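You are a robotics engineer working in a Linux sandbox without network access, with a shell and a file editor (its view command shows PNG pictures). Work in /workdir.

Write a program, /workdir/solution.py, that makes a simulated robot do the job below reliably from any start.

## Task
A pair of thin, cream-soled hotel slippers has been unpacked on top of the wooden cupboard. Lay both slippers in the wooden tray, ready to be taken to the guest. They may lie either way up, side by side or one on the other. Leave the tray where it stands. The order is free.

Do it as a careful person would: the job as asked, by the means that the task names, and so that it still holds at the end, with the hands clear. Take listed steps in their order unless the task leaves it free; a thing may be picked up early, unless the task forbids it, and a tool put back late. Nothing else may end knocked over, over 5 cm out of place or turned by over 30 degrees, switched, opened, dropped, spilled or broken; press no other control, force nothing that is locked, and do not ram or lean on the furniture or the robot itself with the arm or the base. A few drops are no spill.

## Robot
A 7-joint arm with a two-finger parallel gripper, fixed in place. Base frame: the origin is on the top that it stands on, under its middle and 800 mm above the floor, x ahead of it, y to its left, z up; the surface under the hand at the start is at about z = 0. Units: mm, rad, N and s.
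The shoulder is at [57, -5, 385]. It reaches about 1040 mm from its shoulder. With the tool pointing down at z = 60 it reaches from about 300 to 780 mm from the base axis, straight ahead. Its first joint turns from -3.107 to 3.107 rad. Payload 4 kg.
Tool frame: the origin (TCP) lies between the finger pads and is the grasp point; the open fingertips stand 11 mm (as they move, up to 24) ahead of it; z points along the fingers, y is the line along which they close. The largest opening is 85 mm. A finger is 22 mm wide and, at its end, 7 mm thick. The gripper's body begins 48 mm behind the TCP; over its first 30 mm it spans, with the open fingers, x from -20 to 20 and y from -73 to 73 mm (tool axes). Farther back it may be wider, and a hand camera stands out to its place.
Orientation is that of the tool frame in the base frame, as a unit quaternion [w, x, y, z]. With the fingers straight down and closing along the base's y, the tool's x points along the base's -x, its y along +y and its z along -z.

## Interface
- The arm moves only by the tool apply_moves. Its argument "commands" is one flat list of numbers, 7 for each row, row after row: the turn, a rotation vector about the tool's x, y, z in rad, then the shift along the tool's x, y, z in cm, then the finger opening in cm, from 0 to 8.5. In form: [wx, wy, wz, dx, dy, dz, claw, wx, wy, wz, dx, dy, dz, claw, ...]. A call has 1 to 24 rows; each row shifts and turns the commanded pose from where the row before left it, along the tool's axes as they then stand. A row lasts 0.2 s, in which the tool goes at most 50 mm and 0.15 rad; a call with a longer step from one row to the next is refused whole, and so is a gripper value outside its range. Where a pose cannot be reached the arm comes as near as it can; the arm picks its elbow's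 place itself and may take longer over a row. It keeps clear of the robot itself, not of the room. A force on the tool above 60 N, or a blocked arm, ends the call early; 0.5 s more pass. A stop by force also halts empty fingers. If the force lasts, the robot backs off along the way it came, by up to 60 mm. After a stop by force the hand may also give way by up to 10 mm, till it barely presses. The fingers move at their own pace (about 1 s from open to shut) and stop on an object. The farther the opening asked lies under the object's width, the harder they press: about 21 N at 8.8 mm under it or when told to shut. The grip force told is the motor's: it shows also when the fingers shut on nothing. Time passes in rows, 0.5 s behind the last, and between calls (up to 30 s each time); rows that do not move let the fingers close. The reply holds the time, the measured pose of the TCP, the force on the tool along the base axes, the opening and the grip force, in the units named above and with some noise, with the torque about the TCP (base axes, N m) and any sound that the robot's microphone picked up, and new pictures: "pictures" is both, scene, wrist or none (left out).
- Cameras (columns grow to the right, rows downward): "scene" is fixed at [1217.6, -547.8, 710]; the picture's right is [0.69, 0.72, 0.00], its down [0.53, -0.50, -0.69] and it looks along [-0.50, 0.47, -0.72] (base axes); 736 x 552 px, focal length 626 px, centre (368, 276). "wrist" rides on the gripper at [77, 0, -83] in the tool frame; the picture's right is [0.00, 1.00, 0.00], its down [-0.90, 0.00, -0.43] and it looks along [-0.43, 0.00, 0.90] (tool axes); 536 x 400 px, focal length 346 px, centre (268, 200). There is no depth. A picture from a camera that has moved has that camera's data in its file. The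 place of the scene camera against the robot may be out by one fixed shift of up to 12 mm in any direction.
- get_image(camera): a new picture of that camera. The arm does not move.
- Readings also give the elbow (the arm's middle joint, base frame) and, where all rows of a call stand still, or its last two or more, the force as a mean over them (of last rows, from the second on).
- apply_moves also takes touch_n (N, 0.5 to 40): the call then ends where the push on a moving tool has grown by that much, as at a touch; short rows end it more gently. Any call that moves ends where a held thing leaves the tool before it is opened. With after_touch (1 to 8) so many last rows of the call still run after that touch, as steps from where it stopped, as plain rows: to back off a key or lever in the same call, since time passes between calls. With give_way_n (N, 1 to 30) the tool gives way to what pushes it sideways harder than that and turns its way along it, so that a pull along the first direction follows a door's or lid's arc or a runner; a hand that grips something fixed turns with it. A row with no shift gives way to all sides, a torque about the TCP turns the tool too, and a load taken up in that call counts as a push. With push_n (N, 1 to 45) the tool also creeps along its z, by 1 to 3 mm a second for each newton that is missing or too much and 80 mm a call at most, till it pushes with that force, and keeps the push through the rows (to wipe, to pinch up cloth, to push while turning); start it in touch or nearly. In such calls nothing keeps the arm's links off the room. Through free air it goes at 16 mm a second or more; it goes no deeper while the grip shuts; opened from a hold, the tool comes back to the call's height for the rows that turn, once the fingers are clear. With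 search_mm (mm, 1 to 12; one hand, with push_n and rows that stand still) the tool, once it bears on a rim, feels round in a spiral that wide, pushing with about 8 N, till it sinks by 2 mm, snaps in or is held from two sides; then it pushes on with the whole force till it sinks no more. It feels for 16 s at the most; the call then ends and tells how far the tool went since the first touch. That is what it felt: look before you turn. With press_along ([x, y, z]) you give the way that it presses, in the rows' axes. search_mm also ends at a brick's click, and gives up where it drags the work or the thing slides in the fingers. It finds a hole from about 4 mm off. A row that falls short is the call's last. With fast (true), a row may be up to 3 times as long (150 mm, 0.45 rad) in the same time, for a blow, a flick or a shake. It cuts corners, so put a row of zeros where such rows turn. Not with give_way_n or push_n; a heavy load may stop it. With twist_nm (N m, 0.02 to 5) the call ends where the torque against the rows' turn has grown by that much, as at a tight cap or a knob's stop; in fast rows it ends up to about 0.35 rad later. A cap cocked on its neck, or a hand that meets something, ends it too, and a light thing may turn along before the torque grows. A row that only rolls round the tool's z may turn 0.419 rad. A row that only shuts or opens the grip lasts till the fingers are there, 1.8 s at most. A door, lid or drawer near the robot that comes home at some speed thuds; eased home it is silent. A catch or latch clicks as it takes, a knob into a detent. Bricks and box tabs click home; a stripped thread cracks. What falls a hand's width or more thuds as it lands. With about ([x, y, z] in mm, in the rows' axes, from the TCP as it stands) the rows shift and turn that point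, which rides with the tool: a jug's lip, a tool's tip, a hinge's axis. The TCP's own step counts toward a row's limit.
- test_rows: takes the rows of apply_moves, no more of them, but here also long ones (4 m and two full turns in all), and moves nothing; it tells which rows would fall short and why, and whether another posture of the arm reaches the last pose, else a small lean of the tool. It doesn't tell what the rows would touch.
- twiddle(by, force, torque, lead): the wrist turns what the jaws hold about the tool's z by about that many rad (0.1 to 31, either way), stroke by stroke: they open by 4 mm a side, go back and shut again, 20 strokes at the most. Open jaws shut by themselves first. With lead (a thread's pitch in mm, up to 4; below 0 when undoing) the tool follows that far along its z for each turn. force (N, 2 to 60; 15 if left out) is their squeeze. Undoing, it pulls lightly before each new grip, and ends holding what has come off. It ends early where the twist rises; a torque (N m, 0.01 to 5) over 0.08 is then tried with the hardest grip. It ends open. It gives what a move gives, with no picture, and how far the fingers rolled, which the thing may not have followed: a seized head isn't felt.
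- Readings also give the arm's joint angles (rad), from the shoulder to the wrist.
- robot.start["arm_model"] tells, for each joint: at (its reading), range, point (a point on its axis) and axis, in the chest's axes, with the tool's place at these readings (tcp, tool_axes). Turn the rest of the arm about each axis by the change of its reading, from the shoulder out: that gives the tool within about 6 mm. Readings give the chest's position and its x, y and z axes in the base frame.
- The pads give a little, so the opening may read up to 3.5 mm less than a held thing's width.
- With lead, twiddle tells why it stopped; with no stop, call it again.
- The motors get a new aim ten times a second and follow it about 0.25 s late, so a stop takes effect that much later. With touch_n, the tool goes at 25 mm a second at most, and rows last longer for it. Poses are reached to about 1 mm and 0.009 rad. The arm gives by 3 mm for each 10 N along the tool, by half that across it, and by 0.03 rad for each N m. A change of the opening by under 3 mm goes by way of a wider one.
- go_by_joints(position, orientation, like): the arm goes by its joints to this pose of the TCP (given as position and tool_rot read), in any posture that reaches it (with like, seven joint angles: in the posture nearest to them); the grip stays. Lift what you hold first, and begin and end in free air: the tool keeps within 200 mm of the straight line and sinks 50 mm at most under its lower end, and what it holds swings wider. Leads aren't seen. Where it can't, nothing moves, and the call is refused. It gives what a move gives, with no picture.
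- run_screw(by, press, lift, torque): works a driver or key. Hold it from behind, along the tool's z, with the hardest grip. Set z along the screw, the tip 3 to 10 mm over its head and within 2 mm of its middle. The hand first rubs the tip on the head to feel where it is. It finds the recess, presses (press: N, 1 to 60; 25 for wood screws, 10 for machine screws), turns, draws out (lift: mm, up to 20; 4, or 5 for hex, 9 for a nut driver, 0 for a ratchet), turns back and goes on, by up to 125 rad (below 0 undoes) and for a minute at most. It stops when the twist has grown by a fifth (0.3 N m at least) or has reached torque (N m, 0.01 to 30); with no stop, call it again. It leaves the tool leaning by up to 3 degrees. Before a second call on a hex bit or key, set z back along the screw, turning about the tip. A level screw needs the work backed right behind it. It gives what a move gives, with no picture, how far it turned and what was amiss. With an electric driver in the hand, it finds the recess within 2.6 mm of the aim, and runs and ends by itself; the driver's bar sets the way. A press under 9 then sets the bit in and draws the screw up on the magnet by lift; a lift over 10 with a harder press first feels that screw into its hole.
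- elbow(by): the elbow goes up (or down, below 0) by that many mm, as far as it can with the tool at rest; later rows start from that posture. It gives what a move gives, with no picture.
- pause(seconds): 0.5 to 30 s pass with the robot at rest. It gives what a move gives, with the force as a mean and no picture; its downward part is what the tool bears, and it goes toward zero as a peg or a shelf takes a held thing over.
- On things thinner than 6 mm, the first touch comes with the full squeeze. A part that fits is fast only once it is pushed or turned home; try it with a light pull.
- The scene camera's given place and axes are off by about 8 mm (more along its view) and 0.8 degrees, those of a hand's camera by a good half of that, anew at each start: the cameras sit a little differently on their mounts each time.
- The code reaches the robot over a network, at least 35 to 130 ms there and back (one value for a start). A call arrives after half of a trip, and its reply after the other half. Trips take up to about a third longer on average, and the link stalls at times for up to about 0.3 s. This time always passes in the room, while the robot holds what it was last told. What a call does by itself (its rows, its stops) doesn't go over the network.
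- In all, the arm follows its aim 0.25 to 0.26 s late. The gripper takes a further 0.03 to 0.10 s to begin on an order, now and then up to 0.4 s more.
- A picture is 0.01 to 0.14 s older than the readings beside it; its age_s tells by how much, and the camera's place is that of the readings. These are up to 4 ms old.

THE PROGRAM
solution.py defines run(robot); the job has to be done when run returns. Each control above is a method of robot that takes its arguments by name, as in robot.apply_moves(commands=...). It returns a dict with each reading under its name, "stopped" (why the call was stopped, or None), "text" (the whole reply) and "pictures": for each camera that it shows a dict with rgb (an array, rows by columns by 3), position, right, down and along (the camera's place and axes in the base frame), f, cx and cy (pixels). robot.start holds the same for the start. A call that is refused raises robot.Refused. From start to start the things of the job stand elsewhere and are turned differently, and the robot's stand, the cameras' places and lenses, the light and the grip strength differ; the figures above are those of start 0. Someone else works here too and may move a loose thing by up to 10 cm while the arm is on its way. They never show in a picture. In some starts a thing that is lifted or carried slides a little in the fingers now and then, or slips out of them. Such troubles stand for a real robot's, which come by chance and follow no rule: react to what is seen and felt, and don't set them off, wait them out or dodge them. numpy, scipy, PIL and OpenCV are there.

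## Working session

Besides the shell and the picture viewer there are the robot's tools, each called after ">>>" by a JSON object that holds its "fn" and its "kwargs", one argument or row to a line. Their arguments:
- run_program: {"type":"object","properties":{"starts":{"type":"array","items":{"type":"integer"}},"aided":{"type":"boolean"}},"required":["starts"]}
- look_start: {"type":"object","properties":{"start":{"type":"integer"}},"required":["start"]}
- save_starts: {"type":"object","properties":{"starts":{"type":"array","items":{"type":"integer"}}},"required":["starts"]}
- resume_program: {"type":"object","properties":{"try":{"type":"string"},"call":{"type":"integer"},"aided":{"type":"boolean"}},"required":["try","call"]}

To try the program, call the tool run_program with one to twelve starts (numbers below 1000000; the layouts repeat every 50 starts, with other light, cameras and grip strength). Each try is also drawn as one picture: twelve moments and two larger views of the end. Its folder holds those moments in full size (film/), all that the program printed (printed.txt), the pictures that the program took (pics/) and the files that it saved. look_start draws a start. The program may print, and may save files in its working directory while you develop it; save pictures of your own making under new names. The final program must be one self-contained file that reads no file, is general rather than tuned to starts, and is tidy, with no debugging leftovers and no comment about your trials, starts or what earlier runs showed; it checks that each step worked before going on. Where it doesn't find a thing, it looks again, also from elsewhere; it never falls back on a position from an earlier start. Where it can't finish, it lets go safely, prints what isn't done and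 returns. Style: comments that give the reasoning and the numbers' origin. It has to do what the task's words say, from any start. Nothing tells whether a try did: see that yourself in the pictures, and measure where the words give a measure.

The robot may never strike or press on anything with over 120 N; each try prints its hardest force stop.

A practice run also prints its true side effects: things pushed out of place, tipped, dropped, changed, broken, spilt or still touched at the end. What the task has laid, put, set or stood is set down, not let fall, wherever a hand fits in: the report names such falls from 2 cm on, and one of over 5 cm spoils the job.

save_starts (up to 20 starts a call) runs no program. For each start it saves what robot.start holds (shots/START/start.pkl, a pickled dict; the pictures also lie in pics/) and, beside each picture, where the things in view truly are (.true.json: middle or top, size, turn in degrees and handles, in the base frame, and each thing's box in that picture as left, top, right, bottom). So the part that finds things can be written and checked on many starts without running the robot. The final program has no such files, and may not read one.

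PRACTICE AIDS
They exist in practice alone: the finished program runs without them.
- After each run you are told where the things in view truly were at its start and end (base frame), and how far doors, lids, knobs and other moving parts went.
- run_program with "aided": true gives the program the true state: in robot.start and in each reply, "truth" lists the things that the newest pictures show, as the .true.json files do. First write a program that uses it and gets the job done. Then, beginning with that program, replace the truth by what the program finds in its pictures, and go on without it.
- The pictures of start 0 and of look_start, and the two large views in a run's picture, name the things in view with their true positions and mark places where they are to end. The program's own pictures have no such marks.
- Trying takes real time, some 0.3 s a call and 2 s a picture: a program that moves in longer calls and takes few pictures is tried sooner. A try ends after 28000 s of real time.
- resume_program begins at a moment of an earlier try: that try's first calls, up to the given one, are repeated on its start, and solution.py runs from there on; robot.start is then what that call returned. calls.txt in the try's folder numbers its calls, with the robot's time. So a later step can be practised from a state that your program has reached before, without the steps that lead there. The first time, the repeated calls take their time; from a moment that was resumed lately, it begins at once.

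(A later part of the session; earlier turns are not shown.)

```bash
cd /workdir && cat src/p5.py
```

```text
# ---------------------------------------------------------------- the job

class Job:
    def __init__(self, robot):
        self.robot, self.arm = robot, Arm(robot)
        self.shift, self.white = np.zeros(3), None
        self.cupboard = self.tray = None
        self.in_tray = 0
        self.failed, self.just_slid = [], False
        self.felt_high = None       # where the fingertips last met a sole well above its seen height

    # ---- getting about

    def open_space(self, pose, margin=135.0):
        """A pose nearby where the hand can turn right round: clear of the stand, the column and the wall."""
        pose = raised(pose, CLEAR)
        pose[:2] += unit(bearing(pose)) * max(300 - length(pose[:2] - SHOULDER[:2]), 0)
        pose[:2] -= self.cupboard.across * self.cupboard.wall_side * max(margin - self.cupboard.wall_gap(pose), 0)
        return leaned_into_reach(pose)

    def route(self, target, margin=135.0):
        here = self.arm.aim
        way = [leaned_into_reach(raised(here, HOVER))]
        if length(target[:2] - here[:2]) > 60 or abs(target[3] - here[3]) > 0.4:
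            way += [self.open_space(here, margin), self.open_space(target, margin)]
        return way + [target]

    def sweep(self, *poses, then=(), stride=46.0, turn=0.14, **options):
        """A long move through free air, in parts, since the elbow drifts aside as the hand twists."""
        way = np.array([self.arm.aim, *self.arm.steps(poses, stride, turn)])
        twist = np.cumsum(np.abs(np.diff(way[:, 3] - bearing(way))))
        parts = np.split(way[1:], np.flatnonzero(np.diff(twist // 1.5)) + 1)
        for part in parts:
            self.arm.ready_elbow([*part, *(then if part is parts[-1] else ())], self.cupboard)
            if self.arm.go(*part, stride=stride, turn=turn, **options):
                return True
        return False

    def travel(self, target, then=(), margin=135.0):
        """Go there over everything, but only if the poses that are to follow can be reached too."""
        if not self.arm.can(self.route(target, margin) + list(then)):
            raise OutOfReach("the arm can't get there")
        self.sweep(*self.route(target, margin), target, then=then)
        self.arm.ready_elbow(then, self.cupboard)
        self.arm.take_stock()

    # ---- looking

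    def picture(self, camera):
        reply = self.robot.get_image(camera=camera)
        return {**self.arm.reply, **reply}

    def look(self):
        return View(self.picture("wrist"), "wrist", self.shift, self.white)

    def look_at(self, spot, height, margin=135.0):
        self.sweep(*self.route(view_pose(spot, height), margin))
        self.arm.go(view_pose(spot, height), view_pose(spot, height))
        self.arm.take_stock()
        return self.picture("wrist")

    def view_of(self, spot, height):
        return View(self.look_at(spot, height), "wrist", self.shift, self.white)

    def get_bearings(self):
        """Find the cupboard and the tray: roughly with the fixed camera, then from above with the hand's."""
        start = self.robot.start
        scene = View(start, "scene")
        self.cupboard = Cupboard([scene], heading(scene.eye - scene.axes[2] * scene.eye[2] / scene.axes[2, 2]))
        self.tray = find_tray(self.cupboard, [scene])
        # That camera places the wall only to some 40 mm, so the first moves keep well off it.
        spots = [(self.cupboard.along * 355, 435), (self.cupboard.along * 750 if self.tray is None else self.tray[:2], 520)]
        replies = [self.look_at(spot, height, margin=190) for spot, height in spots]
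        self.shift = camera_shift([View(reply, "wrist") for reply in replies])
        self.white = View(replies[0], "wrist", self.shift).white
        views = [View(reply, "wrist", self.shift, self.white) for reply in replies]
        self.cupboard = Cupboard(views, self.cupboard.angle)
        return views

    def overview(self):
        spots = [(self.cupboard.spot(355), 435), (self.tray[:2], 520)]
        spots.sort(key=lambda spot: length(spot[0] - self.arm.aim[:2]))
        return [self.view_of(*spot) for spot in spots]

    def survey(self, views):
        """The layout in these pictures; where something is missing, more are taken along the cupboard."""
        felt, self.felt_high = self.felt_high, None
        for distance in (600, 850, 1050, 420, None):
            tray = find_tray(self.cupboard, views)
            if tray is not None:
                # A slipper that only just leans on the rim looks like a flat one, but feels different.
                self.tray, crossing = tray, rim_crossing(views, tray, otherwise=felt)
                if crossing is not None:
                    views = [self.view_of(crossing.mean(0), 400)] + views
                    crossing = rim_crossing(views, tray, otherwise=felt)
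                outside, inside, perched = find_slippers(self.cupboard, views, tray, crossing)
                # One slipper may hide the other in the tray.
                astray = len(outside + perched)
                self.in_tray = min(max(len(inside), self.in_tray if inside else 0), 2 - astray)
                if astray + self.in_tray == 2 or distance is None:
                    trace_layout(self, views, tray, outside, inside, perched)
                    return Layout(self.cupboard, tray, outside, inside, perched)
            if distance:
                views = views + [self.view_of(self.cupboard.spot(distance), 470)]
        return None

    def look_closely(self, layout, lie, height=0):
        """The slipper's state in a picture from just over it; a Setback if it no longer lies as surveyed."""
        view = self.look()
        image = slipper_evidence(self.cupboard, view, layout.tray, "anywhere" if len(lie) == 6 else "outside")
        others = [state_of(other) for other in layout.others(lie)] + [state_of(other, FLOOR) for other in layout.inside]
        state = fit_slipper([view], without([view], [image], others), [state_of(lie)], (2, 2, 0, height, 0, 0))
        sole = view.sample(image, sole_at(np.vstack([OUTLINE * 0.85, OUTLINE * 0.4]), state))
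        trace("   close", state[:2] - lie[:2], "z %.0f sole %.0f/%.0f" % (state[3], sole.sum(), np.abs(sole).sum()))
        if length(state[:2] - lie[:2]) > 30 or sole.sum() < max(0.7 * np.abs(sole).sum(), 3):
            raise Setback("the slipper is not where it was")
        return view, state

    def tray_from_afar(self):
        return find_tray(self.cupboard, [View(self.picture("scene"), "scene")])

    # ---- picking up and laying down

    def pick_and_lay(self, layout, lie, hold, grasp):
        afar = self.tray_from_afar()
        lie, grasp = self.pick(layout, lie, grasp)
        trail = [grasp]
        try:
            there = self.lift(lie, hold, trail)
            for _ in range(3):
                place = layout.place(hold, self.arm.aim)
                if place is None:
                    raise Setback("there is no way into the tray")
                _, goal, pose = place
                self.carry(hold, there, goal, pose, trail)
                there, now = goal, self.tray_from_afar()
                if afar is None or now is None:
                    break
                # The fixed camera tells well enough by how much someone has moved the tray meanwhile.
                change = np.r_[now[:2] - afar[:2], wrap(2 * (now[2] - afar[2])) / 2]
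                trace("   tray change", change * [1, 1, 57])
                if length(change * [1, 1, 200]) < 18:
                    break
                afar, self.tray = now, layout.tray + change
                layout = Layout(self.cupboard, self.tray, [], [other + change for other in layout.inside], [])
            self.toe_height(goal)
        except Setback:
            if self.arm.holds():
                # Heel first, a hanging toe trails harmlessly over everything.
                self.sweep(*trail[:0:-1], stride=22, turn=0.1, holding=True)
                self.set_down(layout, lie, grasp, run=30)
            raise
        self.arm.go(leaned_into_reach(raised(pose, HOVER + 20)), stride=15, holding=True)
        self.set_down(layout, goal, pose, run=130)
        self.in_tray += 1

    def pick(self, layout, lie, pose):
        """Returns the slipper's lie as it was found from close by, and the pose in which it is held."""
        arm, surveyed = self.arm, state_of(lie)
        forward, _, normal = sole_axes(surveyed)
        entry = shifted(pose, -WEDGE * forward)
        self.travel(shifted(entry, 88 * normal), then=[entry, pose, leaned_into_reach(raised(pose, HOVER))])
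        _, state = self.look_closely(layout, lie, height=2)
        # A flat slipper is held from the top itself, unless its heel stands up past the middle of the pads.
        rise = state[3] - surveyed[3]
        pose = moved(pose, state[:2] - lie[:2], rise if len(lie) == 6 else max(rise - 20, 0))
        entry = shifted(pose, -WEDGE * forward)
        if len(lie) == 6:
            entry, pose = (moved(on, up=min(layout.sunk(on, lie), 10)) for on in (entry, pose))
        arm.go(shifted(entry, 88 * normal))
        # The pads of a tilted hand reach up to 8 mm deeper.
        over = shifted(entry, (22 if len(lie) == 6 else 14) * normal)
        if arm.go(shifted(over, 2 * normal), touch_n=6):
            raise Setback("the hand met something over the heel")
        arm.take_stock()
        arm.go(over, over)
        for _ in range(2):
            # The arm may stop 4 mm short, and a hold that shallow lets the toe swing down: so feel for the top.
            touched = arm.go(shifted(entry, -6 * normal), stride=2.6, touch_n=4)
            trace("   down", arm.measured(arm.aim[3])[:3] - entry[:3], arm.reply["contact_force"], touched)
            if (arm.reply["position"] - entry[:3]) @ normal < (6 if len(lie) == 6 else 2):
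                break
            # A slipper that lies right side up shows only its insole, and its heel reaches 8 mm farther than that.
            entry = shifted(entry, -10 * forward)
            arm.go(over)
            if arm.go(shifted(over, -10 * forward), touch_n=3):
                raise Setback("the hand met something behind the heel")
        else:
            raise Setback("a finger came down on the slipper")
        # Sliding up the heel's taper centres the slipper between the fingers.
        arm.go(shifted(pose, normal), shifted(pose, -normal), stride=5)
        arm.grip(SQUEEZE)
        trace("   gap", arm.reply["finger_gap"], arm.reply["grip_force"], arm.reply["contact_force"])
        if not arm.holds():
            raise Setback("the fingers did not catch the heel")
        return state[:3], pose

    def toe_height(self, lie):
        """How high the held slipper's toe hangs, as the hand's camera sees it."""
        view = self.look()
        state = fit_held(view, view.tcp + 8 * view.tool[:, 2], lie[2])
        height = state[3] + HALF_LENGTH * np.sin(state[4])
        trace("   toe %.0f slope %.0f behind %.0f" % (height, np.degrees(state[4]), length(np.r_[state[:2], state[3]] - view.tcp - 8 * view.tool[:, 2])))
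        return height

    def carrying(self, lies, hold, turns):
        """Poses that carry a slipper over these lies, tipped up by the 12 degrees that its toe sags."""
        forward = unit(lies[..., 2])
        poses = on_tips(lies[..., :2] + HEEL_HOLD * forward, turns, (hold[0] + np.radians(12)) * forward, OPEN, 0)
        poses[..., 2] = CARRY
        return off_the_wall(self.cupboard, poses)

    def lift(self, lie, hold, trail):
        """Up to carrying height; a toe under the stand's plate is drawn out before it leaves the top."""
        arm, grasp = self.arm, trail[0]
        arm.go(moved(grasp, up=22), stride=6, holding=True)
        away = unit(heading(lie[:2] - np.clip(lie[:2], PLATE_LOW[:2], PLATE_HIGH[:2])))
        away *= max(20 - plate_gap(laid(OUTLINE[OUTLINE[:, 0] > 0], lie)).min(), 0)
        lie = lie + np.r_[away, 0]
        low = raised(arm.aim, HOVER - 20)
        way = [*leaned_into_reach([low, moved(low, away)]), self.carrying(lie, hold, grasp[3])]
        arm.go(*way[:2], stride=15, turn=0.06, holding=True)
        self.sweep(way[2], stride=15, turn=0.06, holding=True)
        trail += way
        # It has to clear the tray's handles, and sags by some 25 mm more than its visible part tells.
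        if self.toe_height(lie) < HANDLE + 40:
            raise Setback("the slipper has swung down between the fingers")
        return lie

    def turning_lie(self, turn):
        """Over the top's middle, with the heel and so the hand kept 430 mm from the base and off the room's wall."""
        top, forward = self.cupboard, unit(turn)
        wallward = top.wall_side * top.across
        return np.r_[top.spot(430 - HEEL_HOLD * max(forward @ top.along, 0)) + 50 * min(forward @ wallward, 0) * wallward, turn]

    def carry(self, hold, lie, goal, pose, trail):
        """The slipper turns about its own middle, over the middle of the top, so a slip leaves it up here."""
        arm = self.arm
        turn = pose[3] - arm.aim[3]
        way = [lie, np.r_[goal[:2], lie[2] + turn]]
        if abs(turn) > 0.5:
            way[1:1] = [self.turning_lie(lie[2] + share * turn) for share in (0.1, 0.3, 0.5, 0.7, 0.9)]
        lies = np.vstack([np.linspace(a, b, int(max(length(b[:2] - a[:2]) / 30, abs(b[2] - a[2]) / 0.13)) + 2)[1:]
                          for a, b in zip(way, way[1:])])
        poses = self.carrying(lies, hold, arm.aim[3] + lies[:, 2] - lie[2])
        # The tray slides at 3 N, so near it a toe that sinks on the way must stop the hand at less.
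        near = np.logical_or.accumulate(tray_gap(self.tray, laid(OUTLINE[OUTLINE[:, 0] > 0], lies)).min(-1) < 30)
        try:
            self.sweep(*poses[~near], stride=25, turn=0.1, holding=True)
            if self.sweep(*poses[near], then=[pose], touch_n=2.5, holding=True):
                raise Setback("the slipper brushed against something")
        finally:
            trail += list(poses[:np.argmin(length((poses - arm.aim) * [1, 1, 1, 100, 0, 0]))])
        arm.take_stock()

    def set_down(self, layout, lie, pose, run):
        """Lower the heel till it is borne, open, and make sure that the slipper stays behind.

        If it does not, it is drawn heel first by up to `run` mm, till the tray's wall strips it off.
        """
        arm = self.arm
        # The shut fingertips stand 4 mm farther out than the open ones that the pose is for.
        touched = arm.go(moved(pose, up=6), stride=5, touch_n=3, holding=True)
        trace("   laid", arm.measured(arm.aim[3])[:3] - pose[:3], touched, arm.reply["contact_force"], arm.reply["finger_gap"])
        if touched and arm.reply["position"][2] > pose[2] + 30:
            # The toe has landed and has to slide on a little.
            touched = arm.go(moved(pose, up=6), stride=5, touch_n=5, holding=True)
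            trace("   laid", arm.measured(arm.aim[3])[:3] - pose[:3], touched, arm.reply["contact_force"], arm.reply["finger_gap"])
        if touched:
            arm.go(moved(arm.aim, up=2))
        low = arm.aim
        for distance in (14, run, run, run):
            arm.grip(OPEN)
            trace("   open", arm.reply["finger_gap"], arm.reply["grip_force"])
            # Backing toward the heel's narrow end frees a slipper that is wedged between the open fingers.
            backs = np.linspace(low, moved(low, -distance * unit(lie[2]), 2), distance // 2 + 1)
            free = (layout.room(backs, OPEN) > 2) & (stretch(backs) < 730)
            back = backs[np.logical_and.accumulate(free[1:]).sum()]
            arm.go(back, moved(back, up=28), stride=7)
            arm.grip(SQUEEZE)
            if not arm.holds():
                return arm.grip(OPEN)
            trace("   still held", arm.reply["finger_gap"], arm.reply["grip_force"])
            self.look()
            arm.go(back, low, stride=5, touch_n=3)
        arm.grip(OPEN)
        raise Stuck("a slipper sticks between the open fingers, and would fall if the hand left")

    # ---- sliding

    def press(self, pose, force):
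        """Down onto the sole, then on by what the arm gives under that force (2.3 N a mm).

        Returns the height, against the planned pose, at which the fingertips touch.
        """
        arm = self.arm
        if not arm.go(moved(pose, up=14), touch_n=4):
            arm.take_stock()
            arm.go(moved(pose, up=-9), stride=2, touch_n=4)
        level = arm.reply["position"][2] - pose[2]
        trace("   press level %.1f" % level, arm.reply["contact_force"])
        if level >= 14:
            self.felt_high = finger_spots(pose, TIPS).mean(0)[None, :2]
        if not -8.5 < level < 14:
            raise Setback("the fingertips did not find the sole")
        arm.go(moved(pose, up=level - force / 2.3))
        return level

    def slide(self, layout, lie, poses):
        arm = self.arm
        self.travel(leaned_into_reach(moved(poses[0], up=80)), then=poses[::2])
        self.look_closely(layout, lie)
        arm.grip(TIPS)
        level = self.press(poses[0], 9)
        arm.go(*[moved(pose, up=level - 9 / 2.3) for pose in poses], stride=9, turn=0.07)
        trace("   slid", arm.reply["contact_force"], arm.measured(arm.aim[3])[:3] - arm.aim[:3])
        arm.go(moved(poses[-1], up=level + 30), stride=8)

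    def pull(self, layout, lie, stop, strokes):
        arm = self.arm
        out = -unit(stop[3])
        # From here the camera looks straight down the tray's wall, whatever height that is lifted to.
        self.travel(leaned_into_reach(raised(moved(stop, 40 * out), HOVER + 30)), then=[raised(stop, HOVER), *strokes[0]])
        view, _ = self.look_closely(layout, lie)
        tray = fit_tray([view], layout.tray, layout.tray_lift, (2, 2, 0))
        change = tray[:2] - layout.tray[:2]
        trace("   tray close", change)
        if length(change) > 18:
            raise Setback("the tray is not where it was")
        arm.grip(TIPS)
        arm.go(leaned_into_reach(raised(moved(strokes[0][0], change + 5 * out), HOVER + 10)))
        level = None
        for start, end in strokes:
            start, end = moved(start, change), moved(end, change)
            if level is None:
                level = self.press(moved(start, 3 * out), 0)
            # At 16 N the fingers' hold on the sole is well over the pinch; the arm gives 8 mm sideways.
            arm.go(moved(start, out, level), moved(start, out, level - 7), moved(end, 8 * out, level - 7), stride=6)
            trace("   pulled", arm.reply["contact_force"], arm.measured(arm.aim[3])[:3] - arm.aim[:3])
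            arm.go(moved(end, 4 * out, level + 7), stride=5)
            arm.go(moved(start, -4 * out, level + 7), moved(start, -4 * out, level + 7), stride=5)
            trace("   back", arm.reply["contact_force"])
            arm.go(moved(start, 2 * out, level + 7))
        arm.go(moved(arm.aim, 6 * out))

    # ---- deciding

    def options(self, layout):
        """What can be done next, as (step, slipper, details, the pose that tells it from others), most direct first."""
        def slides(lies, spare, limit=np.inf):
            found = [(cost, lie, poses) for lie in lies for cost, poses in layout.slides(lie, spare, limit)]
            return [(self.slide, lie, (poses,), poses[-1]) for _, lie, poses in sorted(found, key=first)]

        for state in layout.perched:
            ways = [[(self.pick_and_lay, state, (hold, pose), pose) for _, hold, pose in layout.perched_picks(state)],
                    [(self.slide, state, (poses,), poses[0]) for _, poses in layout.perched_slides(state)]]
            # One that is rolled by over 20 degrees leaves the lower finger no room to get a hold.
            yield from itertools.chain(*(ways if abs(state[5]) < np.radians(20) else ways[::-1]))
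        # The pictures leave 6 mm of doubt about whether the tray stands on a slipper.
        free = [lie for lie in layout.outside if layout.under_tray(lie) < -6]
        caught = [lie for lie in layout.outside if layout.under_tray(lie) >= -6]
        picks = sorted(((cost, lie, hold, pose) for lie in layout.outside
                        for cost, hold, pose in layout.picks(lie, layout.others(lie))), key=first)
        if picks and not self.just_slid:
            yield from slides([lie for lie in free if lie is picks[0][1]], 8, picks[0][0] - 15)
        for _, lie, hold, pose in picks:
            yield self.pick_and_lay, lie, (hold, pose), pose
        yield from slides(free, 8)
        pulls = [(*option, lie) for lie in caught for option in layout.pulls(lie)]
        for _, stop, strokes, lie in sorted(pulls, key=first)[:12]:
            yield self.pull, lie, (stop, strokes), stop
        yield from slides(free, 2)
        yield from slides([lie for lie in caught if layout.under_tray(lie) < 3], 2)

    def advance(self, layout):
        """Do the first step that the arm can reach and that has not failed twice; False if there is none."""
        for step, lie, details, pose in self.options(layout):
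            if sum(length((pose - old) * [1, 1, 1, 100, 200, 200]) < 20 for old in self.failed) >= 2:
                continue
            trace(step.__name__, lie * [1, 1, 57.3, 1, 57.3, 57.3][:len(lie)], pose * [1, 1, 1, 57.3, 57.3, 57.3])
            self.just_slid = step == self.slide
            try:
                step(layout, lie, *details)
            except OutOfReach:
                trace("   out of reach")
                continue
            except Setback as setback:
                print(f"Trying again: {setback}.")
                trace("SETBACK", setback)
                self.failed.append(pose)
            return True
        return False

    def withdraw(self):
        arm = self.arm
        if arm.opening == SQUEEZE:
            if arm.holds():
                arm.go(np.r_[arm.aim[:2], 15, arm.aim[3:]], stride=5, touch_n=3)
            arm.grip(OPEN)
        arm.go(leaned_into_reach(raised(arm.aim, HOVER + 10)), stride=25)
        arm.take_stock()
        if arm.opening != OPEN:
            arm.grip(OPEN)

    def run(self):
        layout, mishaps = None, 0
        for _ in range(24):
            try:
                self.withdraw()
                layout = None
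                layout = self.survey(self.get_bearings() if self.white is None or self.tray is None else self.overview())
                if layout is None or not layout.outside + layout.perched or not self.advance(layout):
                    break
            except Stuck as stuck:
                return print(f"Not done: {stuck}.")
            except (Setback, self.robot.Refused) as setback:
                print(f"Setback: {setback}")
                mishaps += 1
                if mishaps > 5:
                    break
        if layout is None:
            print("Not done: the tray was not found.")
        elif layout.outside + layout.perched:
            print(f"Not done: {len(layout.outside + layout.perched)} slipper(s) not yet in the tray.")
        elif self.in_tray < 2:
            print(f"Not done: {2 - self.in_tray} slipper(s) not found.")
        else:
            print("Both slippers lie in the tray.")


def run(robot):
    Job(robot).run()
```

```bash
cd /workdir && cat src/p1.py src/p2.py
```

```text
"""Lay two hotel slippers in the wooden tray, and leave the tray where it stands.

The program looks, does one thing and looks again, until no slipper is left outside the tray:
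  * A slipper is picked up across its heel, the only part that fits between the fingers.
  * One whose heel the hand can't get at is first slid round under two fingertips.
  * One that the tray stands on is first inched out, since a plain pull drags the tray along.

Units are mm, rad and N in the base frame. A thing's "lie" is (x, y, heading); a slipper heads
toward its toe. A hand "pose" is (x, y, z, heading of the camera's side, lean x, lean y), where
the lean is the level direction that the fingers point to, times their angle from straight down.
"""
import contextlib
import functools
import itertools

import cv2
import numpy as np
from scipy import ndimage
from scipy.spatial.transform import Rotation

# Slipper, measured in pictures from above: the sole's width against the distance from the toe.
SOLE_FROM_TOE = np.array([0, 2, 5, 15, 25, 35, 45, 60, 85, 115, 154, 194, 217, 234, 244, 254, 264, 272, 276, 277])
SOLE_WIDTH = np.array([0, 29, 45, 73.5, 90, 101, 108, 113, 113, 109, 98, 88.7, 85.3, 84, 81.6, 74.7, 61, 41, 20, 0])
HALF_LENGTH = 138.5
THICKNESS = 10.5

# Tray, measured likewise: half sizes, and the heights of its floor, sides and handles.
TRAY_OUT = np.array([210.0, 140.0])
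TRAY_IN = np.array([194.0, 124.0])
FLOOR, RIM, HANDLE = 9.0, 45.0, 62.0

# The robot's stand: a round foot, and over it a plate under which a slipper fits.
FOOT_RADIUS = 110.0
PLATE_LOW, PLATE_HIGH = np.array([-115.0, -127.0, 68.0]), np.array([117.0, 224.0, 102.0])
COLUMN_RADIUS = 48.0

# The arm, from its model: the shoulder, and the lengths on to the elbow, the wrist and the TCP.
SHOULDER = np.array([60.0, 0.0, 385.0])
UPPER_ARM, FOREARM, WRIST_BACK = 421.0, 314.0, 309.5


# ---------------------------------------------------------------- plane geometry

def first(items):
    return items[0]


def wrap(angle):
    return (angle + np.pi) % (2 * np.pi) - np.pi


def unit(angle):
    return np.stack([np.cos(angle), np.sin(angle)], -1)


def heading(vector):
    return np.arctan2(vector[..., 1], vector[..., 0])


def length(vector):
    return np.sqrt(np.einsum("...i,...i", vector, vector))


def turned(points, angle):
    c, s = np.cos(angle), np.sin(angle)
    return np.stack([c * points[..., 0] - s * points[..., 1], s * points[..., 0] + c * points[..., 1]], -1)


def laid(shape, lie):
    """A shape's points, shape (n, 2), for each lie in an array of lies."""
    return turned(shape, lie[..., None, 2]) + lie[..., None, :2]


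def seen_from(lie, points):
    return turned(points[..., :2] - lie[:2], -lie[2])


def at_height(points, z):
    return np.concatenate([points, np.broadcast_to(z, points.shape[:-1])[..., None]], -1)


def grid(*axes):
    return np.array(list(itertools.product(*axes)), float)


def spaced(corners, step):
    """Points about `step` apart round a closed polygon."""
    ring = np.vstack([corners, corners[:1]])
    along = np.r_[0, np.cumsum(length(np.diff(ring, axis=0)))]
    stations = np.linspace(0, along[-1], int(along[-1] / step), endpoint=False)
    return np.stack([np.interp(stations, along, column) for column in ring.T], -1)


def box_gap(points, half):
    """Distance from a box about the origin, below zero inside it."""
    over = np.abs(points) - half
    return length(np.maximum(over, 0)) + np.minimum(functools.reduce(np.maximum, np.moveaxis(over, -1, 0)), 0)


def tray_gap(tray, points, half=TRAY_OUT):
    return box_gap(seen_from(tray, points), half)


def rim_gap(tray, points):
    """Distance from the tray's walls, seen from above."""
    return np.abs(tray_gap(tray, points, (TRAY_OUT + TRAY_IN) / 2)) - (TRAY_OUT - TRAY_IN)[0] / 2


def rim_height(tray, points):
    """The height of the wall near these points. The end walls rise from the corners to a level handle, 110 mm wide."""
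    local = np.abs(seen_from(tray, points))
    return np.where(local[..., 0] > TRAY_IN[0] - 15, np.interp(local[..., 1], [55, 128], [HANDLE, RIM]), RIM)


def plate_gap(points):
    """Distance from the stand's plate, in the plane or in space as the points are given."""
    n = points.shape[-1]
    return box_gap(points - (PLATE_LOW + PLATE_HIGH)[:n] / 2, (PLATE_HIGH - PLATE_LOW)[:n] / 2)


HALF_SOLE = np.c_[HALF_LENGTH - SOLE_FROM_TOE, SOLE_WIDTH / 2]
SOLE = np.vstack([HALF_SOLE, HALF_SOLE[-2:0:-1] * [1, -1]])
OUTLINE = spaced(SOLE, 14)
SOLE_GAPS = np.array([[-cv2.pointPolygonTest(np.float32(SOLE), (x, y), True) for y in range(0, 151, 3)]
                      for x in range(-240, 241, 3)])
CORNERS = np.array([[1, 1], [-1, 1], [-1, -1], [1, -1]])
TRAY_BODY = np.array([[x * TRAY_OUT[0], y * across, z] for x, y in CORNERS
                      for across, z in ((TRAY_OUT[1], 0), (TRAY_OUT[1], RIM), (55, HANDLE))])


def sole_gap(lie, points):
    """Distance from a slipper's outline, below zero on the sole."""
    local = seen_from(lie, points)
    return ndimage.map_coordinates(SOLE_GAPS, [(local[..., 0] + 240) / 3, np.abs(local[..., 1]) / 3],
                                   order=1, mode="nearest")


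def state_of(lie, ground=0.0):
    """A slipper's state is its lie, the height of its upper face, and how that rises to the toe and to the left."""
    return lie if len(lie) == 6 else np.r_[lie, ground + THICKNESS, 0, 0]


def sole_at(shape, states):
    """Points of a sole in space, for each in an array of states."""
    slope, roll = states[..., 4:5], states[..., 5:6]
    rise = shape[:, 1] * np.sin(roll)
    level = np.stack([shape[:, 0] * np.cos(slope) - rise * np.sin(slope), shape[:, 1] * np.cos(roll)], -1)
    return at_height(laid(level, states), states[..., 3:4] + shape[:, 0] * np.sin(slope) + rise * np.cos(slope))


def sole_axes(state):
    """Unit vectors toward the toe, to the left and out of the upper face."""
    middle, *ends = sole_at(np.array([[0, 0], [1, 0], [0, 1]]), state)
    forward, left = ends - middle
    return forward, left, np.cross(forward, left)


def ground_height(tray, points, flat):
    """The height of the cupboard, the tray, or the slippers that lie flat on either."""
    level = FLOOR * (tray_gap(tray, points) < 0) + THICKNESS * sum(sole_gap(lie, points) < 0 for lie in flat)
    return np.where(rim_gap(tray, points) < 0, rim_height(tray, points), level)


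def at_rest(tray, lies, flat):
    """The states in which a slipper rests at these lies: tilted so that its weight, 11 mm toward the toe, is lowest."""
    edge, states = spaced(SOLE, 6), np.c_[lies, np.zeros((len(lies), 3))]
    for step in (0.2, 0.07, 0.025, 0.01):
        ground = ground_height(tray, sole_at(edge, states), flat)
        tilts = states[:, None, 4:] + step * grid(range(-3, 4), range(-3, 4))
        heights = (ground[:, None] - np.sin(tilts) @ edge.T).max(-1) + THICKNESS
        best = np.arange(len(lies)), np.argmin(heights + 11 * np.sin(tilts[..., 0]), 1)
        states[:, 3:] = np.c_[heights[best], tilts[best]]
    return states


# ---------------------------------------------------------------- seeing

def tool_axes(reply):
    w, x, y, z = reply["tool_rot"]
    return Rotation.from_quat([x, y, z, w]).as_matrix()


class View:
    """One picture, sorted into materials by colour, and the means to lay shapes over it."""

    def __init__(self, reply, camera, shift=(0, 0, 0), white=None):
        picture = reply["pictures"][camera]
        self.axes = np.array([picture[key] for key in ("right", "down", "along")], float)
        self.eye = np.array(picture["position"], float) + np.array(shift) @ self.axes
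        self.focal = picture["f"]
        self.centre = np.array([picture["cx"], picture["cy"]]) - 0.5
        self.rgb = cv2.GaussianBlur(np.float32(picture["rgb"]), (0, 0), 0.9)
        self.tcp, self.tool = np.array(reply["position"], float), tool_axes(reply)
        self.blind = self.covered(grid(*zip(PLATE_LOW, PLATE_HIGH)), 3)
        ring = unit(np.linspace(0, 2 * np.pi, 16))
        for points, top in ((ring * FOOT_RADIUS, 40), (ring * COLUMN_RADIUS + SHOULDER[:2], 250)):
            self.blind |= self.covered(np.vstack([at_height(points, 0), at_height(points, top)]), 3)
        if camera == "wrist":
            self.hide_fingers(reply["finger_gap"])
        self.sort_colours(white)

    def hide_fingers(self, gap):
        tip = tip_ahead(gap)
        for side in (1, -1):
            pad = grid((-11, 11), (gap / 2, gap / 2 + 7), (tip,))
            links = grid((-14, 16), (gap / 2 - 1, gap / 2 + 19), (tip - 30,))
            root = grid((-20, 22), (25, 76), (-48,))
            for part in (np.vstack([pad, links]), np.vstack([links, root])):
                self.blind |= self.covered(self.tcp + (part * [1, side, 1]) @ self.tool.T, 4)

    def sort_colours(self, white):
        """Ratios of the channels don't change with the light; the pale things give the camera's cast.

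        Against the pale things, (log G/R, log B/G) measures about (-.40, -.10) on the cupboard,
        (-.27, -.35) on the tray and (-.14, -.50) on the carpet. Shade and grain draw the last two
        out along a slope of 0.28, and sheen draws the first along one of 0.6 or more.
        """
        log = np.log(self.rgb + 2)
        a, b = log[..., 1] - log[..., 0], log[..., 2] - log[..., 1]
        if white is None:
            pale = (a > -0.17) & (b > -0.33) & ~self.blind
            pale &= self.rgb[..., 1] > np.median(self.rgb[..., 1])
            white = (np.median(a[pale]), np.median(b[pale])) if pale.sum() > 500 else (-0.02, -0.16)
        self.white = white
        a, b = a - white[0], b - white[1]
        self.cupboard = (a - 0.6 * b < -0.19) & (a < -0.2) & ~self.blind
        self.wood = (a - 0.6 * b >= -0.19) & (a - 0.28 * b < -0.11) & (b < -0.17) & ~self.blind
        self.pale = (a > -0.14) & (b > -0.22) & ~self.blind
        # The sole is the brightest thing near its edge, which sets it off from its grey side.
        blue = self.rgb[..., 2]
        dull = np.median(blue[self.cupboard | self.wood]) if (self.cupboard | self.wood).any() else 0
        self.cream = self.pale & (blue > 0.68 * cv2.dilate(blue, np.ones((9, 9)))) & (blue > 1.35 * dull)

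    def project(self, points):
        local = (points - self.eye) @ self.axes.T
        return self.centre + self.focal * local[..., :2] / np.maximum(local[..., 2:], 10)

    def covered(self, points, grow=0):
        """The pixels within the convex hull of these points."""
        mask = np.zeros(self.rgb.shape[:2], np.uint8)
        ahead = points[(points - self.eye) @ self.axes[2] > 10]
        if len(ahead) > 2:
            hull = cv2.convexHull(np.int32(np.round(self.project(ahead))))
            cv2.fillConvexPoly(mask, hull, 1)
            if grow:
                cv2.polylines(mask, [hull], True, 1, 2 * grow)
        return mask > 0

    def sample(self, image, points):
        """An image's values where these points show; zero for those out of view."""
        pixels = self.project(points)
        return ndimage.map_coordinates(np.float32(image), [pixels[..., 1], pixels[..., 0]], order=1)

    def scorer(self, evidence):
        """A function that sums the evidence inside outlines, as an integral along their edges."""
        rows = np.cumsum(np.pad(cv2.GaussianBlur(np.float32(evidence), (0, 0), 1.5), ((2, 2), (1, 0))), 1)

        def score(outlines):
            here = self.project(outlines)
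            there = np.roll(here, -1, -2)
            middle, rise = (here + there) / 2, (there - here)[..., 1]
            sums = ndimage.map_coordinates(rows, [middle[..., 1] + 2, middle[..., 0] + 0.5], order=1, mode="nearest")
            return (sums * rise).sum(-1) * np.sign((middle[..., 0] * rise).sum(-1))

        return score


def camera_shift(views):
    """How far the wrist camera sits from its given place, told by where the open finger pads show."""
    # The edges of a pad that face the camera, as pairs of ends in the tool frame.
    edges = np.array([[(10.7, 44.2, -25), (10.7, 44.2, 5)], [(10.7, 49.5, -25), (10.7, 49.5, 5)],
                      [(10.7, 44.7, -25.8), (10.7, 49, -25.8)], [(8.9, 44.2, 10.7), (8.9, 49, 10.7)],
                      [(6, 42.5, 11), (-6, 42.5, 11)], [(-10.6, 42.5, -10), (-10.6, 42.5, 5)]])
    pad = np.linspace(edges[:, 0], edges[:, 1], 8, axis=1)
    pads = np.vstack([pad, pad * [1, -1, 1]])

    def contrast(view, shifts):
        points = view.tcp + pads @ view.tool.T
        along = view.project(points[:, -1]) - view.project(points[:, 0])
        across = turned(along / length(along)[:, None], np.pi / 2)[:, None]
        pixels = view.project(points - (shifts @ view.axes)[:, None, None])
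        sides = [cv2.remap(np.sqrt(view.rgb), np.float32(pixels + side * across).reshape(len(shifts), -1, 2), None,
                           cv2.INTER_LINEAR, borderMode=cv2.BORDER_REPLICATE) for side in (1, -1)]
        return np.sqrt(length(sides[0] - sides[1])).sum(-1)

    # The mount is out by some 3 mm across the view and 5 along it; the search spans four times that.
    best = np.zeros(3)
    for count, step in ((12, [1, 1, 1.8]), (5, [0.2, 0.2, 0.3])):
        shifts = best + grid(*[np.arange(-count, count + 1)] * 3) * step
        best = shifts[np.argmax(sum(contrast(view, shifts) for view in views))]
    return best


def climb(score, start, steps):
    """Pattern search for the best score near a start; a step of zero holds that figure fixed."""
    moves = grid(*[(0, -step, step) if step else (0,) for step in steps])
    best, size = np.array(start, float), 1.0
    for _ in range(80):
        pick = np.argmax(score(best + size * moves))
        best = best + size * moves[pick]
        size /= 2 if pick == 0 else 1
        if size < 0.04:
            break
    return best


class Cupboard:
    """The cupboard's top as a strip that the robot stands on, with the room's wall along one side."""

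    CELL = 4.0

    def __init__(self, views, toward):
        points = grid(*[np.arange(-1100, 1101, 8)] * 2)
        points = points[(points @ unit(toward) > 0) & (length(points) < 1100)]
        ground = at_height(points, 0)
        # Things cover much of the top, so other colours count only a little against it.
        top = sum(v.sample(1.0 * v.cupboard - 0.1 * ~(v.cupboard | v.blind), ground) for v in views)
        pale = sum(v.sample(v.pale, ground) for v in views)
        found = []
        for angle in toward + np.radians(np.arange(-45, 45, 0.5)):
            lanes = np.int32((points @ unit(angle + np.pi / 2) + 1200) / 4)
            profile = np.bincount(lanes, top, 600)
            right, left = np.cumsum(profile[299::-1]), np.cumsum(profile[300:])
            found.append((right.max() + left.max(), angle, -4.0 * (right.argmax() + 1), 4.0 * (left.argmax() + 1)))
        _, self.angle, self.right, self.left = max(found)
        self.along, self.across = unit(self.angle), unit(self.angle + np.pi / 2)
        offset = points @ self.across
        self.wall_side = 1 if pale[offset > self.left].sum() >= pale[offset < self.right].sum() else -1
        self.middle = (self.left + self.right) / 2
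        x, y = np.meshgrid(np.arange(-40, 1400, self.CELL), self.middle + np.arange(-400, 400, self.CELL))
        self.map = turned(np.stack([x, y], -1), self.angle)

    def edge_gap(self, points):
        """How far within the nearer of the top's long edges."""
        return (self.left - self.right) / 2 - np.abs(points[..., :2] @ self.across - self.middle)

    def wall_gap(self, points):
        """How far short of the top's back edge; the wall stands some 15 mm behind that."""
        return (self.left - self.right) / 2 - self.wall_side * (points[..., :2] @ self.across - self.middle)

    def spot(self, distance):
        """A point on the top's middle line."""
        return self.along * distance + self.across * self.middle

    def wall_pixels(self, view):
        rows, columns = np.indices(view.blind.shape)
        rays = at_height((np.stack([columns, rows], -1) - view.centre) / view.focal, 1) @ view.axes
        return self.wall_gap(view.eye + rays * view.eye[2] / np.maximum(-rays[..., 2:], 0.01)) < 0

    def short_of_end(self, views):
        """Which of the map's columns lie before the last in which 30 mm of the top shows: beyond it is pale wall."""
        top = self.mapped(views, [view.cupboard for view in views], 0) * (self.edge_gap(self.map) > 0)
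        return np.maximum.accumulate(top.sum(0)[::-1])[::-1] > 30 / self.CELL

    def search(self, evidence, shape, angles):
        """The lie of a shape that holds the most evidence on the map, and that evidence in mm2."""
        half = int(length(shape).max() / self.CELL) + 2
        found = []
        for angle in angles:
            stencil = np.zeros((2 * half + 1,) * 2, np.float32)
            cv2.fillPoly(stencil, [np.int32((turned(shape, angle) / self.CELL + half) * 16)], 1, shift=4)
            sums = cv2.filter2D(np.float32(evidence), -1, stencil, borderType=cv2.BORDER_CONSTANT)
            cell = np.unravel_index(np.argmax(sums), sums.shape)
            found.append((sums[cell] * self.CELL ** 2, *self.map[cell], angle + self.angle))
        area, *lie = max(found)
        return np.array(lie), area

    def mapped(self, views, images, z):
        """The pictures' evidence seen from above at one height, as a mean over those that show it."""
        maps = np.array([view.sample(image, at_height(self.map, z)) for view, image in zip(views, images)])
        return maps.sum(0) / np.maximum((np.abs(maps) > 0.1).sum(0), 1)


def tray_body(lie, lift=0.0):
    return at_height(laid(TRAY_BODY[:, :2], lie), TRAY_BODY[:, 2] + lift)


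def tray_evidence(view):
    """Pale things tell little: a slipper may lie in the tray as well as beside it."""
    return np.select([view.blind, view.wood, view.pale], [0, 1, -0.3], -1)


def fit_tray(views, lie, lift=0.0, steps=(4, 4, 0.02)):
    """Fit the tray's silhouette to its colour in all the pictures at once."""
    scorers = [view.scorer(tray_evidence(view)) for view in views]
    for _ in range(2):
        hulls = [cv2.convexHull(np.float32(view.project(tray_body(lie, lift))), returnPoints=False) for view in views]
        edges = [spaced(TRAY_BODY[hull.ravel()], 2) for hull in hulls]
        # The pull toward the start settles only what the pictures leave open.
        lie = climb(lambda lies: sum(score(at_height(laid(edge[:, :2], lies), edge[:, 2] + lift))
                                     for score, edge in zip(scorers, edges)) - 2 * length(lies - lie) ** 2, lie, steps)
    return lie


def find_tray(cupboard, views):
    """The tray's lie, if an eighth of it shows."""
    evidence = cupboard.mapped(views, [tray_evidence(view) for view in views], RIM)
    lie, area = cupboard.search(evidence, CORNERS * TRAY_OUT, np.radians(np.arange(0, 180, 4)))
    return fit_tray(views, lie) if area > TRAY_OUT.prod() / 2 else None


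def slipper_evidence(cupboard, view, tray, where):
    """Cream against all else, "outside" the tray, "inside" it or "anywhere"; nothing where the view is blocked."""
    if where == "inside":
        hidden = ~view.covered(tray_body(tray))
    elif where == "outside":
        hidden = view.covered(tray_body(tray), 2) | view.wood | cupboard.wall_pixels(view)
    else:
        hidden = cupboard.wall_pixels(view) & view.pale
    return np.select([view.blind | hidden, view.cream], [0.0, 1.0], -1.0)


def fit_slipper(views, images, starts, steps):
    """The state near one of the starts in which a sole holds the most evidence."""
    scorers = [view.scorer(image) for view, image in zip(views, images)]
    edge = spaced(SOLE, 1.5)

    def score(states):
        return sum(scorer(sole_at(edge, states)) for scorer in scorers)

    states = np.array([climb(score, start, steps) for start in starts])
    return states[np.argmax(score(states))]


def without(views, images, states):
    """The evidence with these slippers' share taken out: another may lie under or on them."""
    images = [np.array(image) for image in images]
    for state, (view, image) in itertools.product(states, zip(views, images)):
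        cv2.fillPoly(image, [np.int32(view.project(sole_at(SOLE, state)) * 16)], 0, shift=4)
        # A raised slipper shows more of its side, which must not count as another one.
        cv2.polylines(image, [np.int32(view.project(sole_at(SOLE, state)) * 16)], True, 0, 1 + 4 * (state[3] > 25), shift=4)
    return images


def find_flat(cupboard, views, tray, where, perched):
    """The lies of the slippers that lie flat there, each with at least a fifth (5000 mm2) showing."""
    ground, on_top = (FLOOR, 1) if where == "inside" else (0, cupboard.short_of_end(views))
    images = without(views, [slipper_evidence(cupboard, view, tray, where) for view in views], perched)
    found, steps = [], (3, 3, 0.03, 0, 0, 0)
    while len(found) + len(perched) < 2:
        rest = without(views, images, found)
        lie, area = cupboard.search(cupboard.mapped(views, rest, ground + THICKNESS) * on_top, SOLE,
                                    np.radians(np.arange(0, 360, 6)))
        if area < 5000:
            break
        # Heel and toe differ only by a taper, so both ways round are tried.
        found.append(fit_slipper(views, rest, [state_of(lie + [0, 0, turn], ground) for turn in (0, np.pi)], steps))
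    if len(found) == 2:
        for i in (0, 1):
            found[i] = fit_slipper(views, without(views, images, [found[1 - i]]), [found[i]], steps)
    return [state[:3] for state in found]


def rim_crossing(views, tray, otherwise):
    """Points along the longest piece of the tray's rim that shows cream, if it is 30 mm or more."""
    ring = laid(spaced(CORNERS * (TRAY_OUT + TRAY_IN) / 2, 3), tray)
    points = at_height(ring, rim_height(tray, ring))
    votes = sum(view.sample(np.select([view.blind, view.cream], [0, 1], -1), points) for view in views)
    runs = ndimage.uniform_filter1d(np.float32(votes > 0.5), 10, mode="wrap") > 0.95
    if not runs.any():
        return otherwise
    pieces = ndimage.label(runs)[0]
    return ring[pieces == np.argmax(np.bincount(pieces[runs]))]


def fit_perched(cupboard, views, tray, crossing, flat):
    """The state of the slipper that rests on this piece of the rim, beside or on these flat ones."""
    # Part of it may show against the other slipper, so what is not pale at all tells the most.
    images = [slipper_evidence(cupboard, view, tray, "anywhere") * np.where(view.pale, 1, 3) for view in views]
    images = without(views, images, [state_of(lie, FLOOR * (tray_gap(tray, lie) < 0)) for lie in flat])
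    scorers, edge = [view.scorer(image) for view, image in zip(views, images)], spaced(SOLE, 4)

    def score(lies):
        outlines = sole_at(edge, at_rest(tray, lies, flat))
        bare = sole_gap(np.zeros(3), turned(crossing - lies[:, None, :2], -lies[:, 2:])).max(-1)
        return sum(scorer(outlines) for scorer in scorers) - 1000 * np.maximum(bare - 3, 0)

    lies = grid(np.arange(-126, 127, 18), np.arange(-45, 46, 15), np.arange(36) * np.pi / 18)
    lies[:, :2] = crossing.mean(0) + turned(lies[:, :2], lies[:, 2])
    scores, sectors = score(lies), np.arange(len(lies)) % 36 // 6
    # Heel and toe are much alike, so the best start in each of six directions is followed up.
    fits = np.array([climb(score, lies[np.argmax(np.where(sectors == sector, scores, -np.inf))], (6, 6, 0.06))
                     for sector in range(6)])
    return at_rest(tray, fits, flat)[np.argmax(score(fits))]


def find_slippers(cupboard, views, tray, crossing):
    """The slippers as three lists: lies on the cupboard, lies in the tray, and the state of one on the rim."""
    outside, inside, perched = [], [], []
    # The one on the rim may rest on the other too, so each is fitted again with the other known.
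    for _ in range(1 if crossing is None else 2):
        if crossing is not None:
            perched = [fit_perched(cupboard, views, tray, crossing, (inside + outside)[:1])]
        outside, inside = (find_flat(cupboard, views, tray, where, perched) for where in ("outside", "inside"))
    return outside, inside, perched


def fit_held(view, grip, toward):
    """The state of a slipper that hangs by its heel from this point. It may have swung down between the pads."""
    slope, behind = grid(np.radians(np.arange(-80, 31, 2)), np.arange(90, 131, 3)).T
    middles = grip + behind[:, None] * at_height(np.cos(slope)[:, None] * unit(toward), np.sin(slope))
    states = np.c_[middles[:, :2], np.full(len(slope), toward), middles[:, 2], slope, np.zeros(len(slope))]
    # There may be pale things behind it, so what is not pale counts for more.
    score = view.scorer(np.select([view.blind, view.pale], [0, 1], -2))
    return states[np.argmax(score(sole_at(spaced(SOLE, 1.5), states)))]


def tip_ahead(gap):
    """The fingertips swing forward as they shut: 11 mm ahead of the TCP when open, 24 when shut."""
    return np.interp(gap, [0, 40, 75, 85], [24, 21, 14.5, 11])
```

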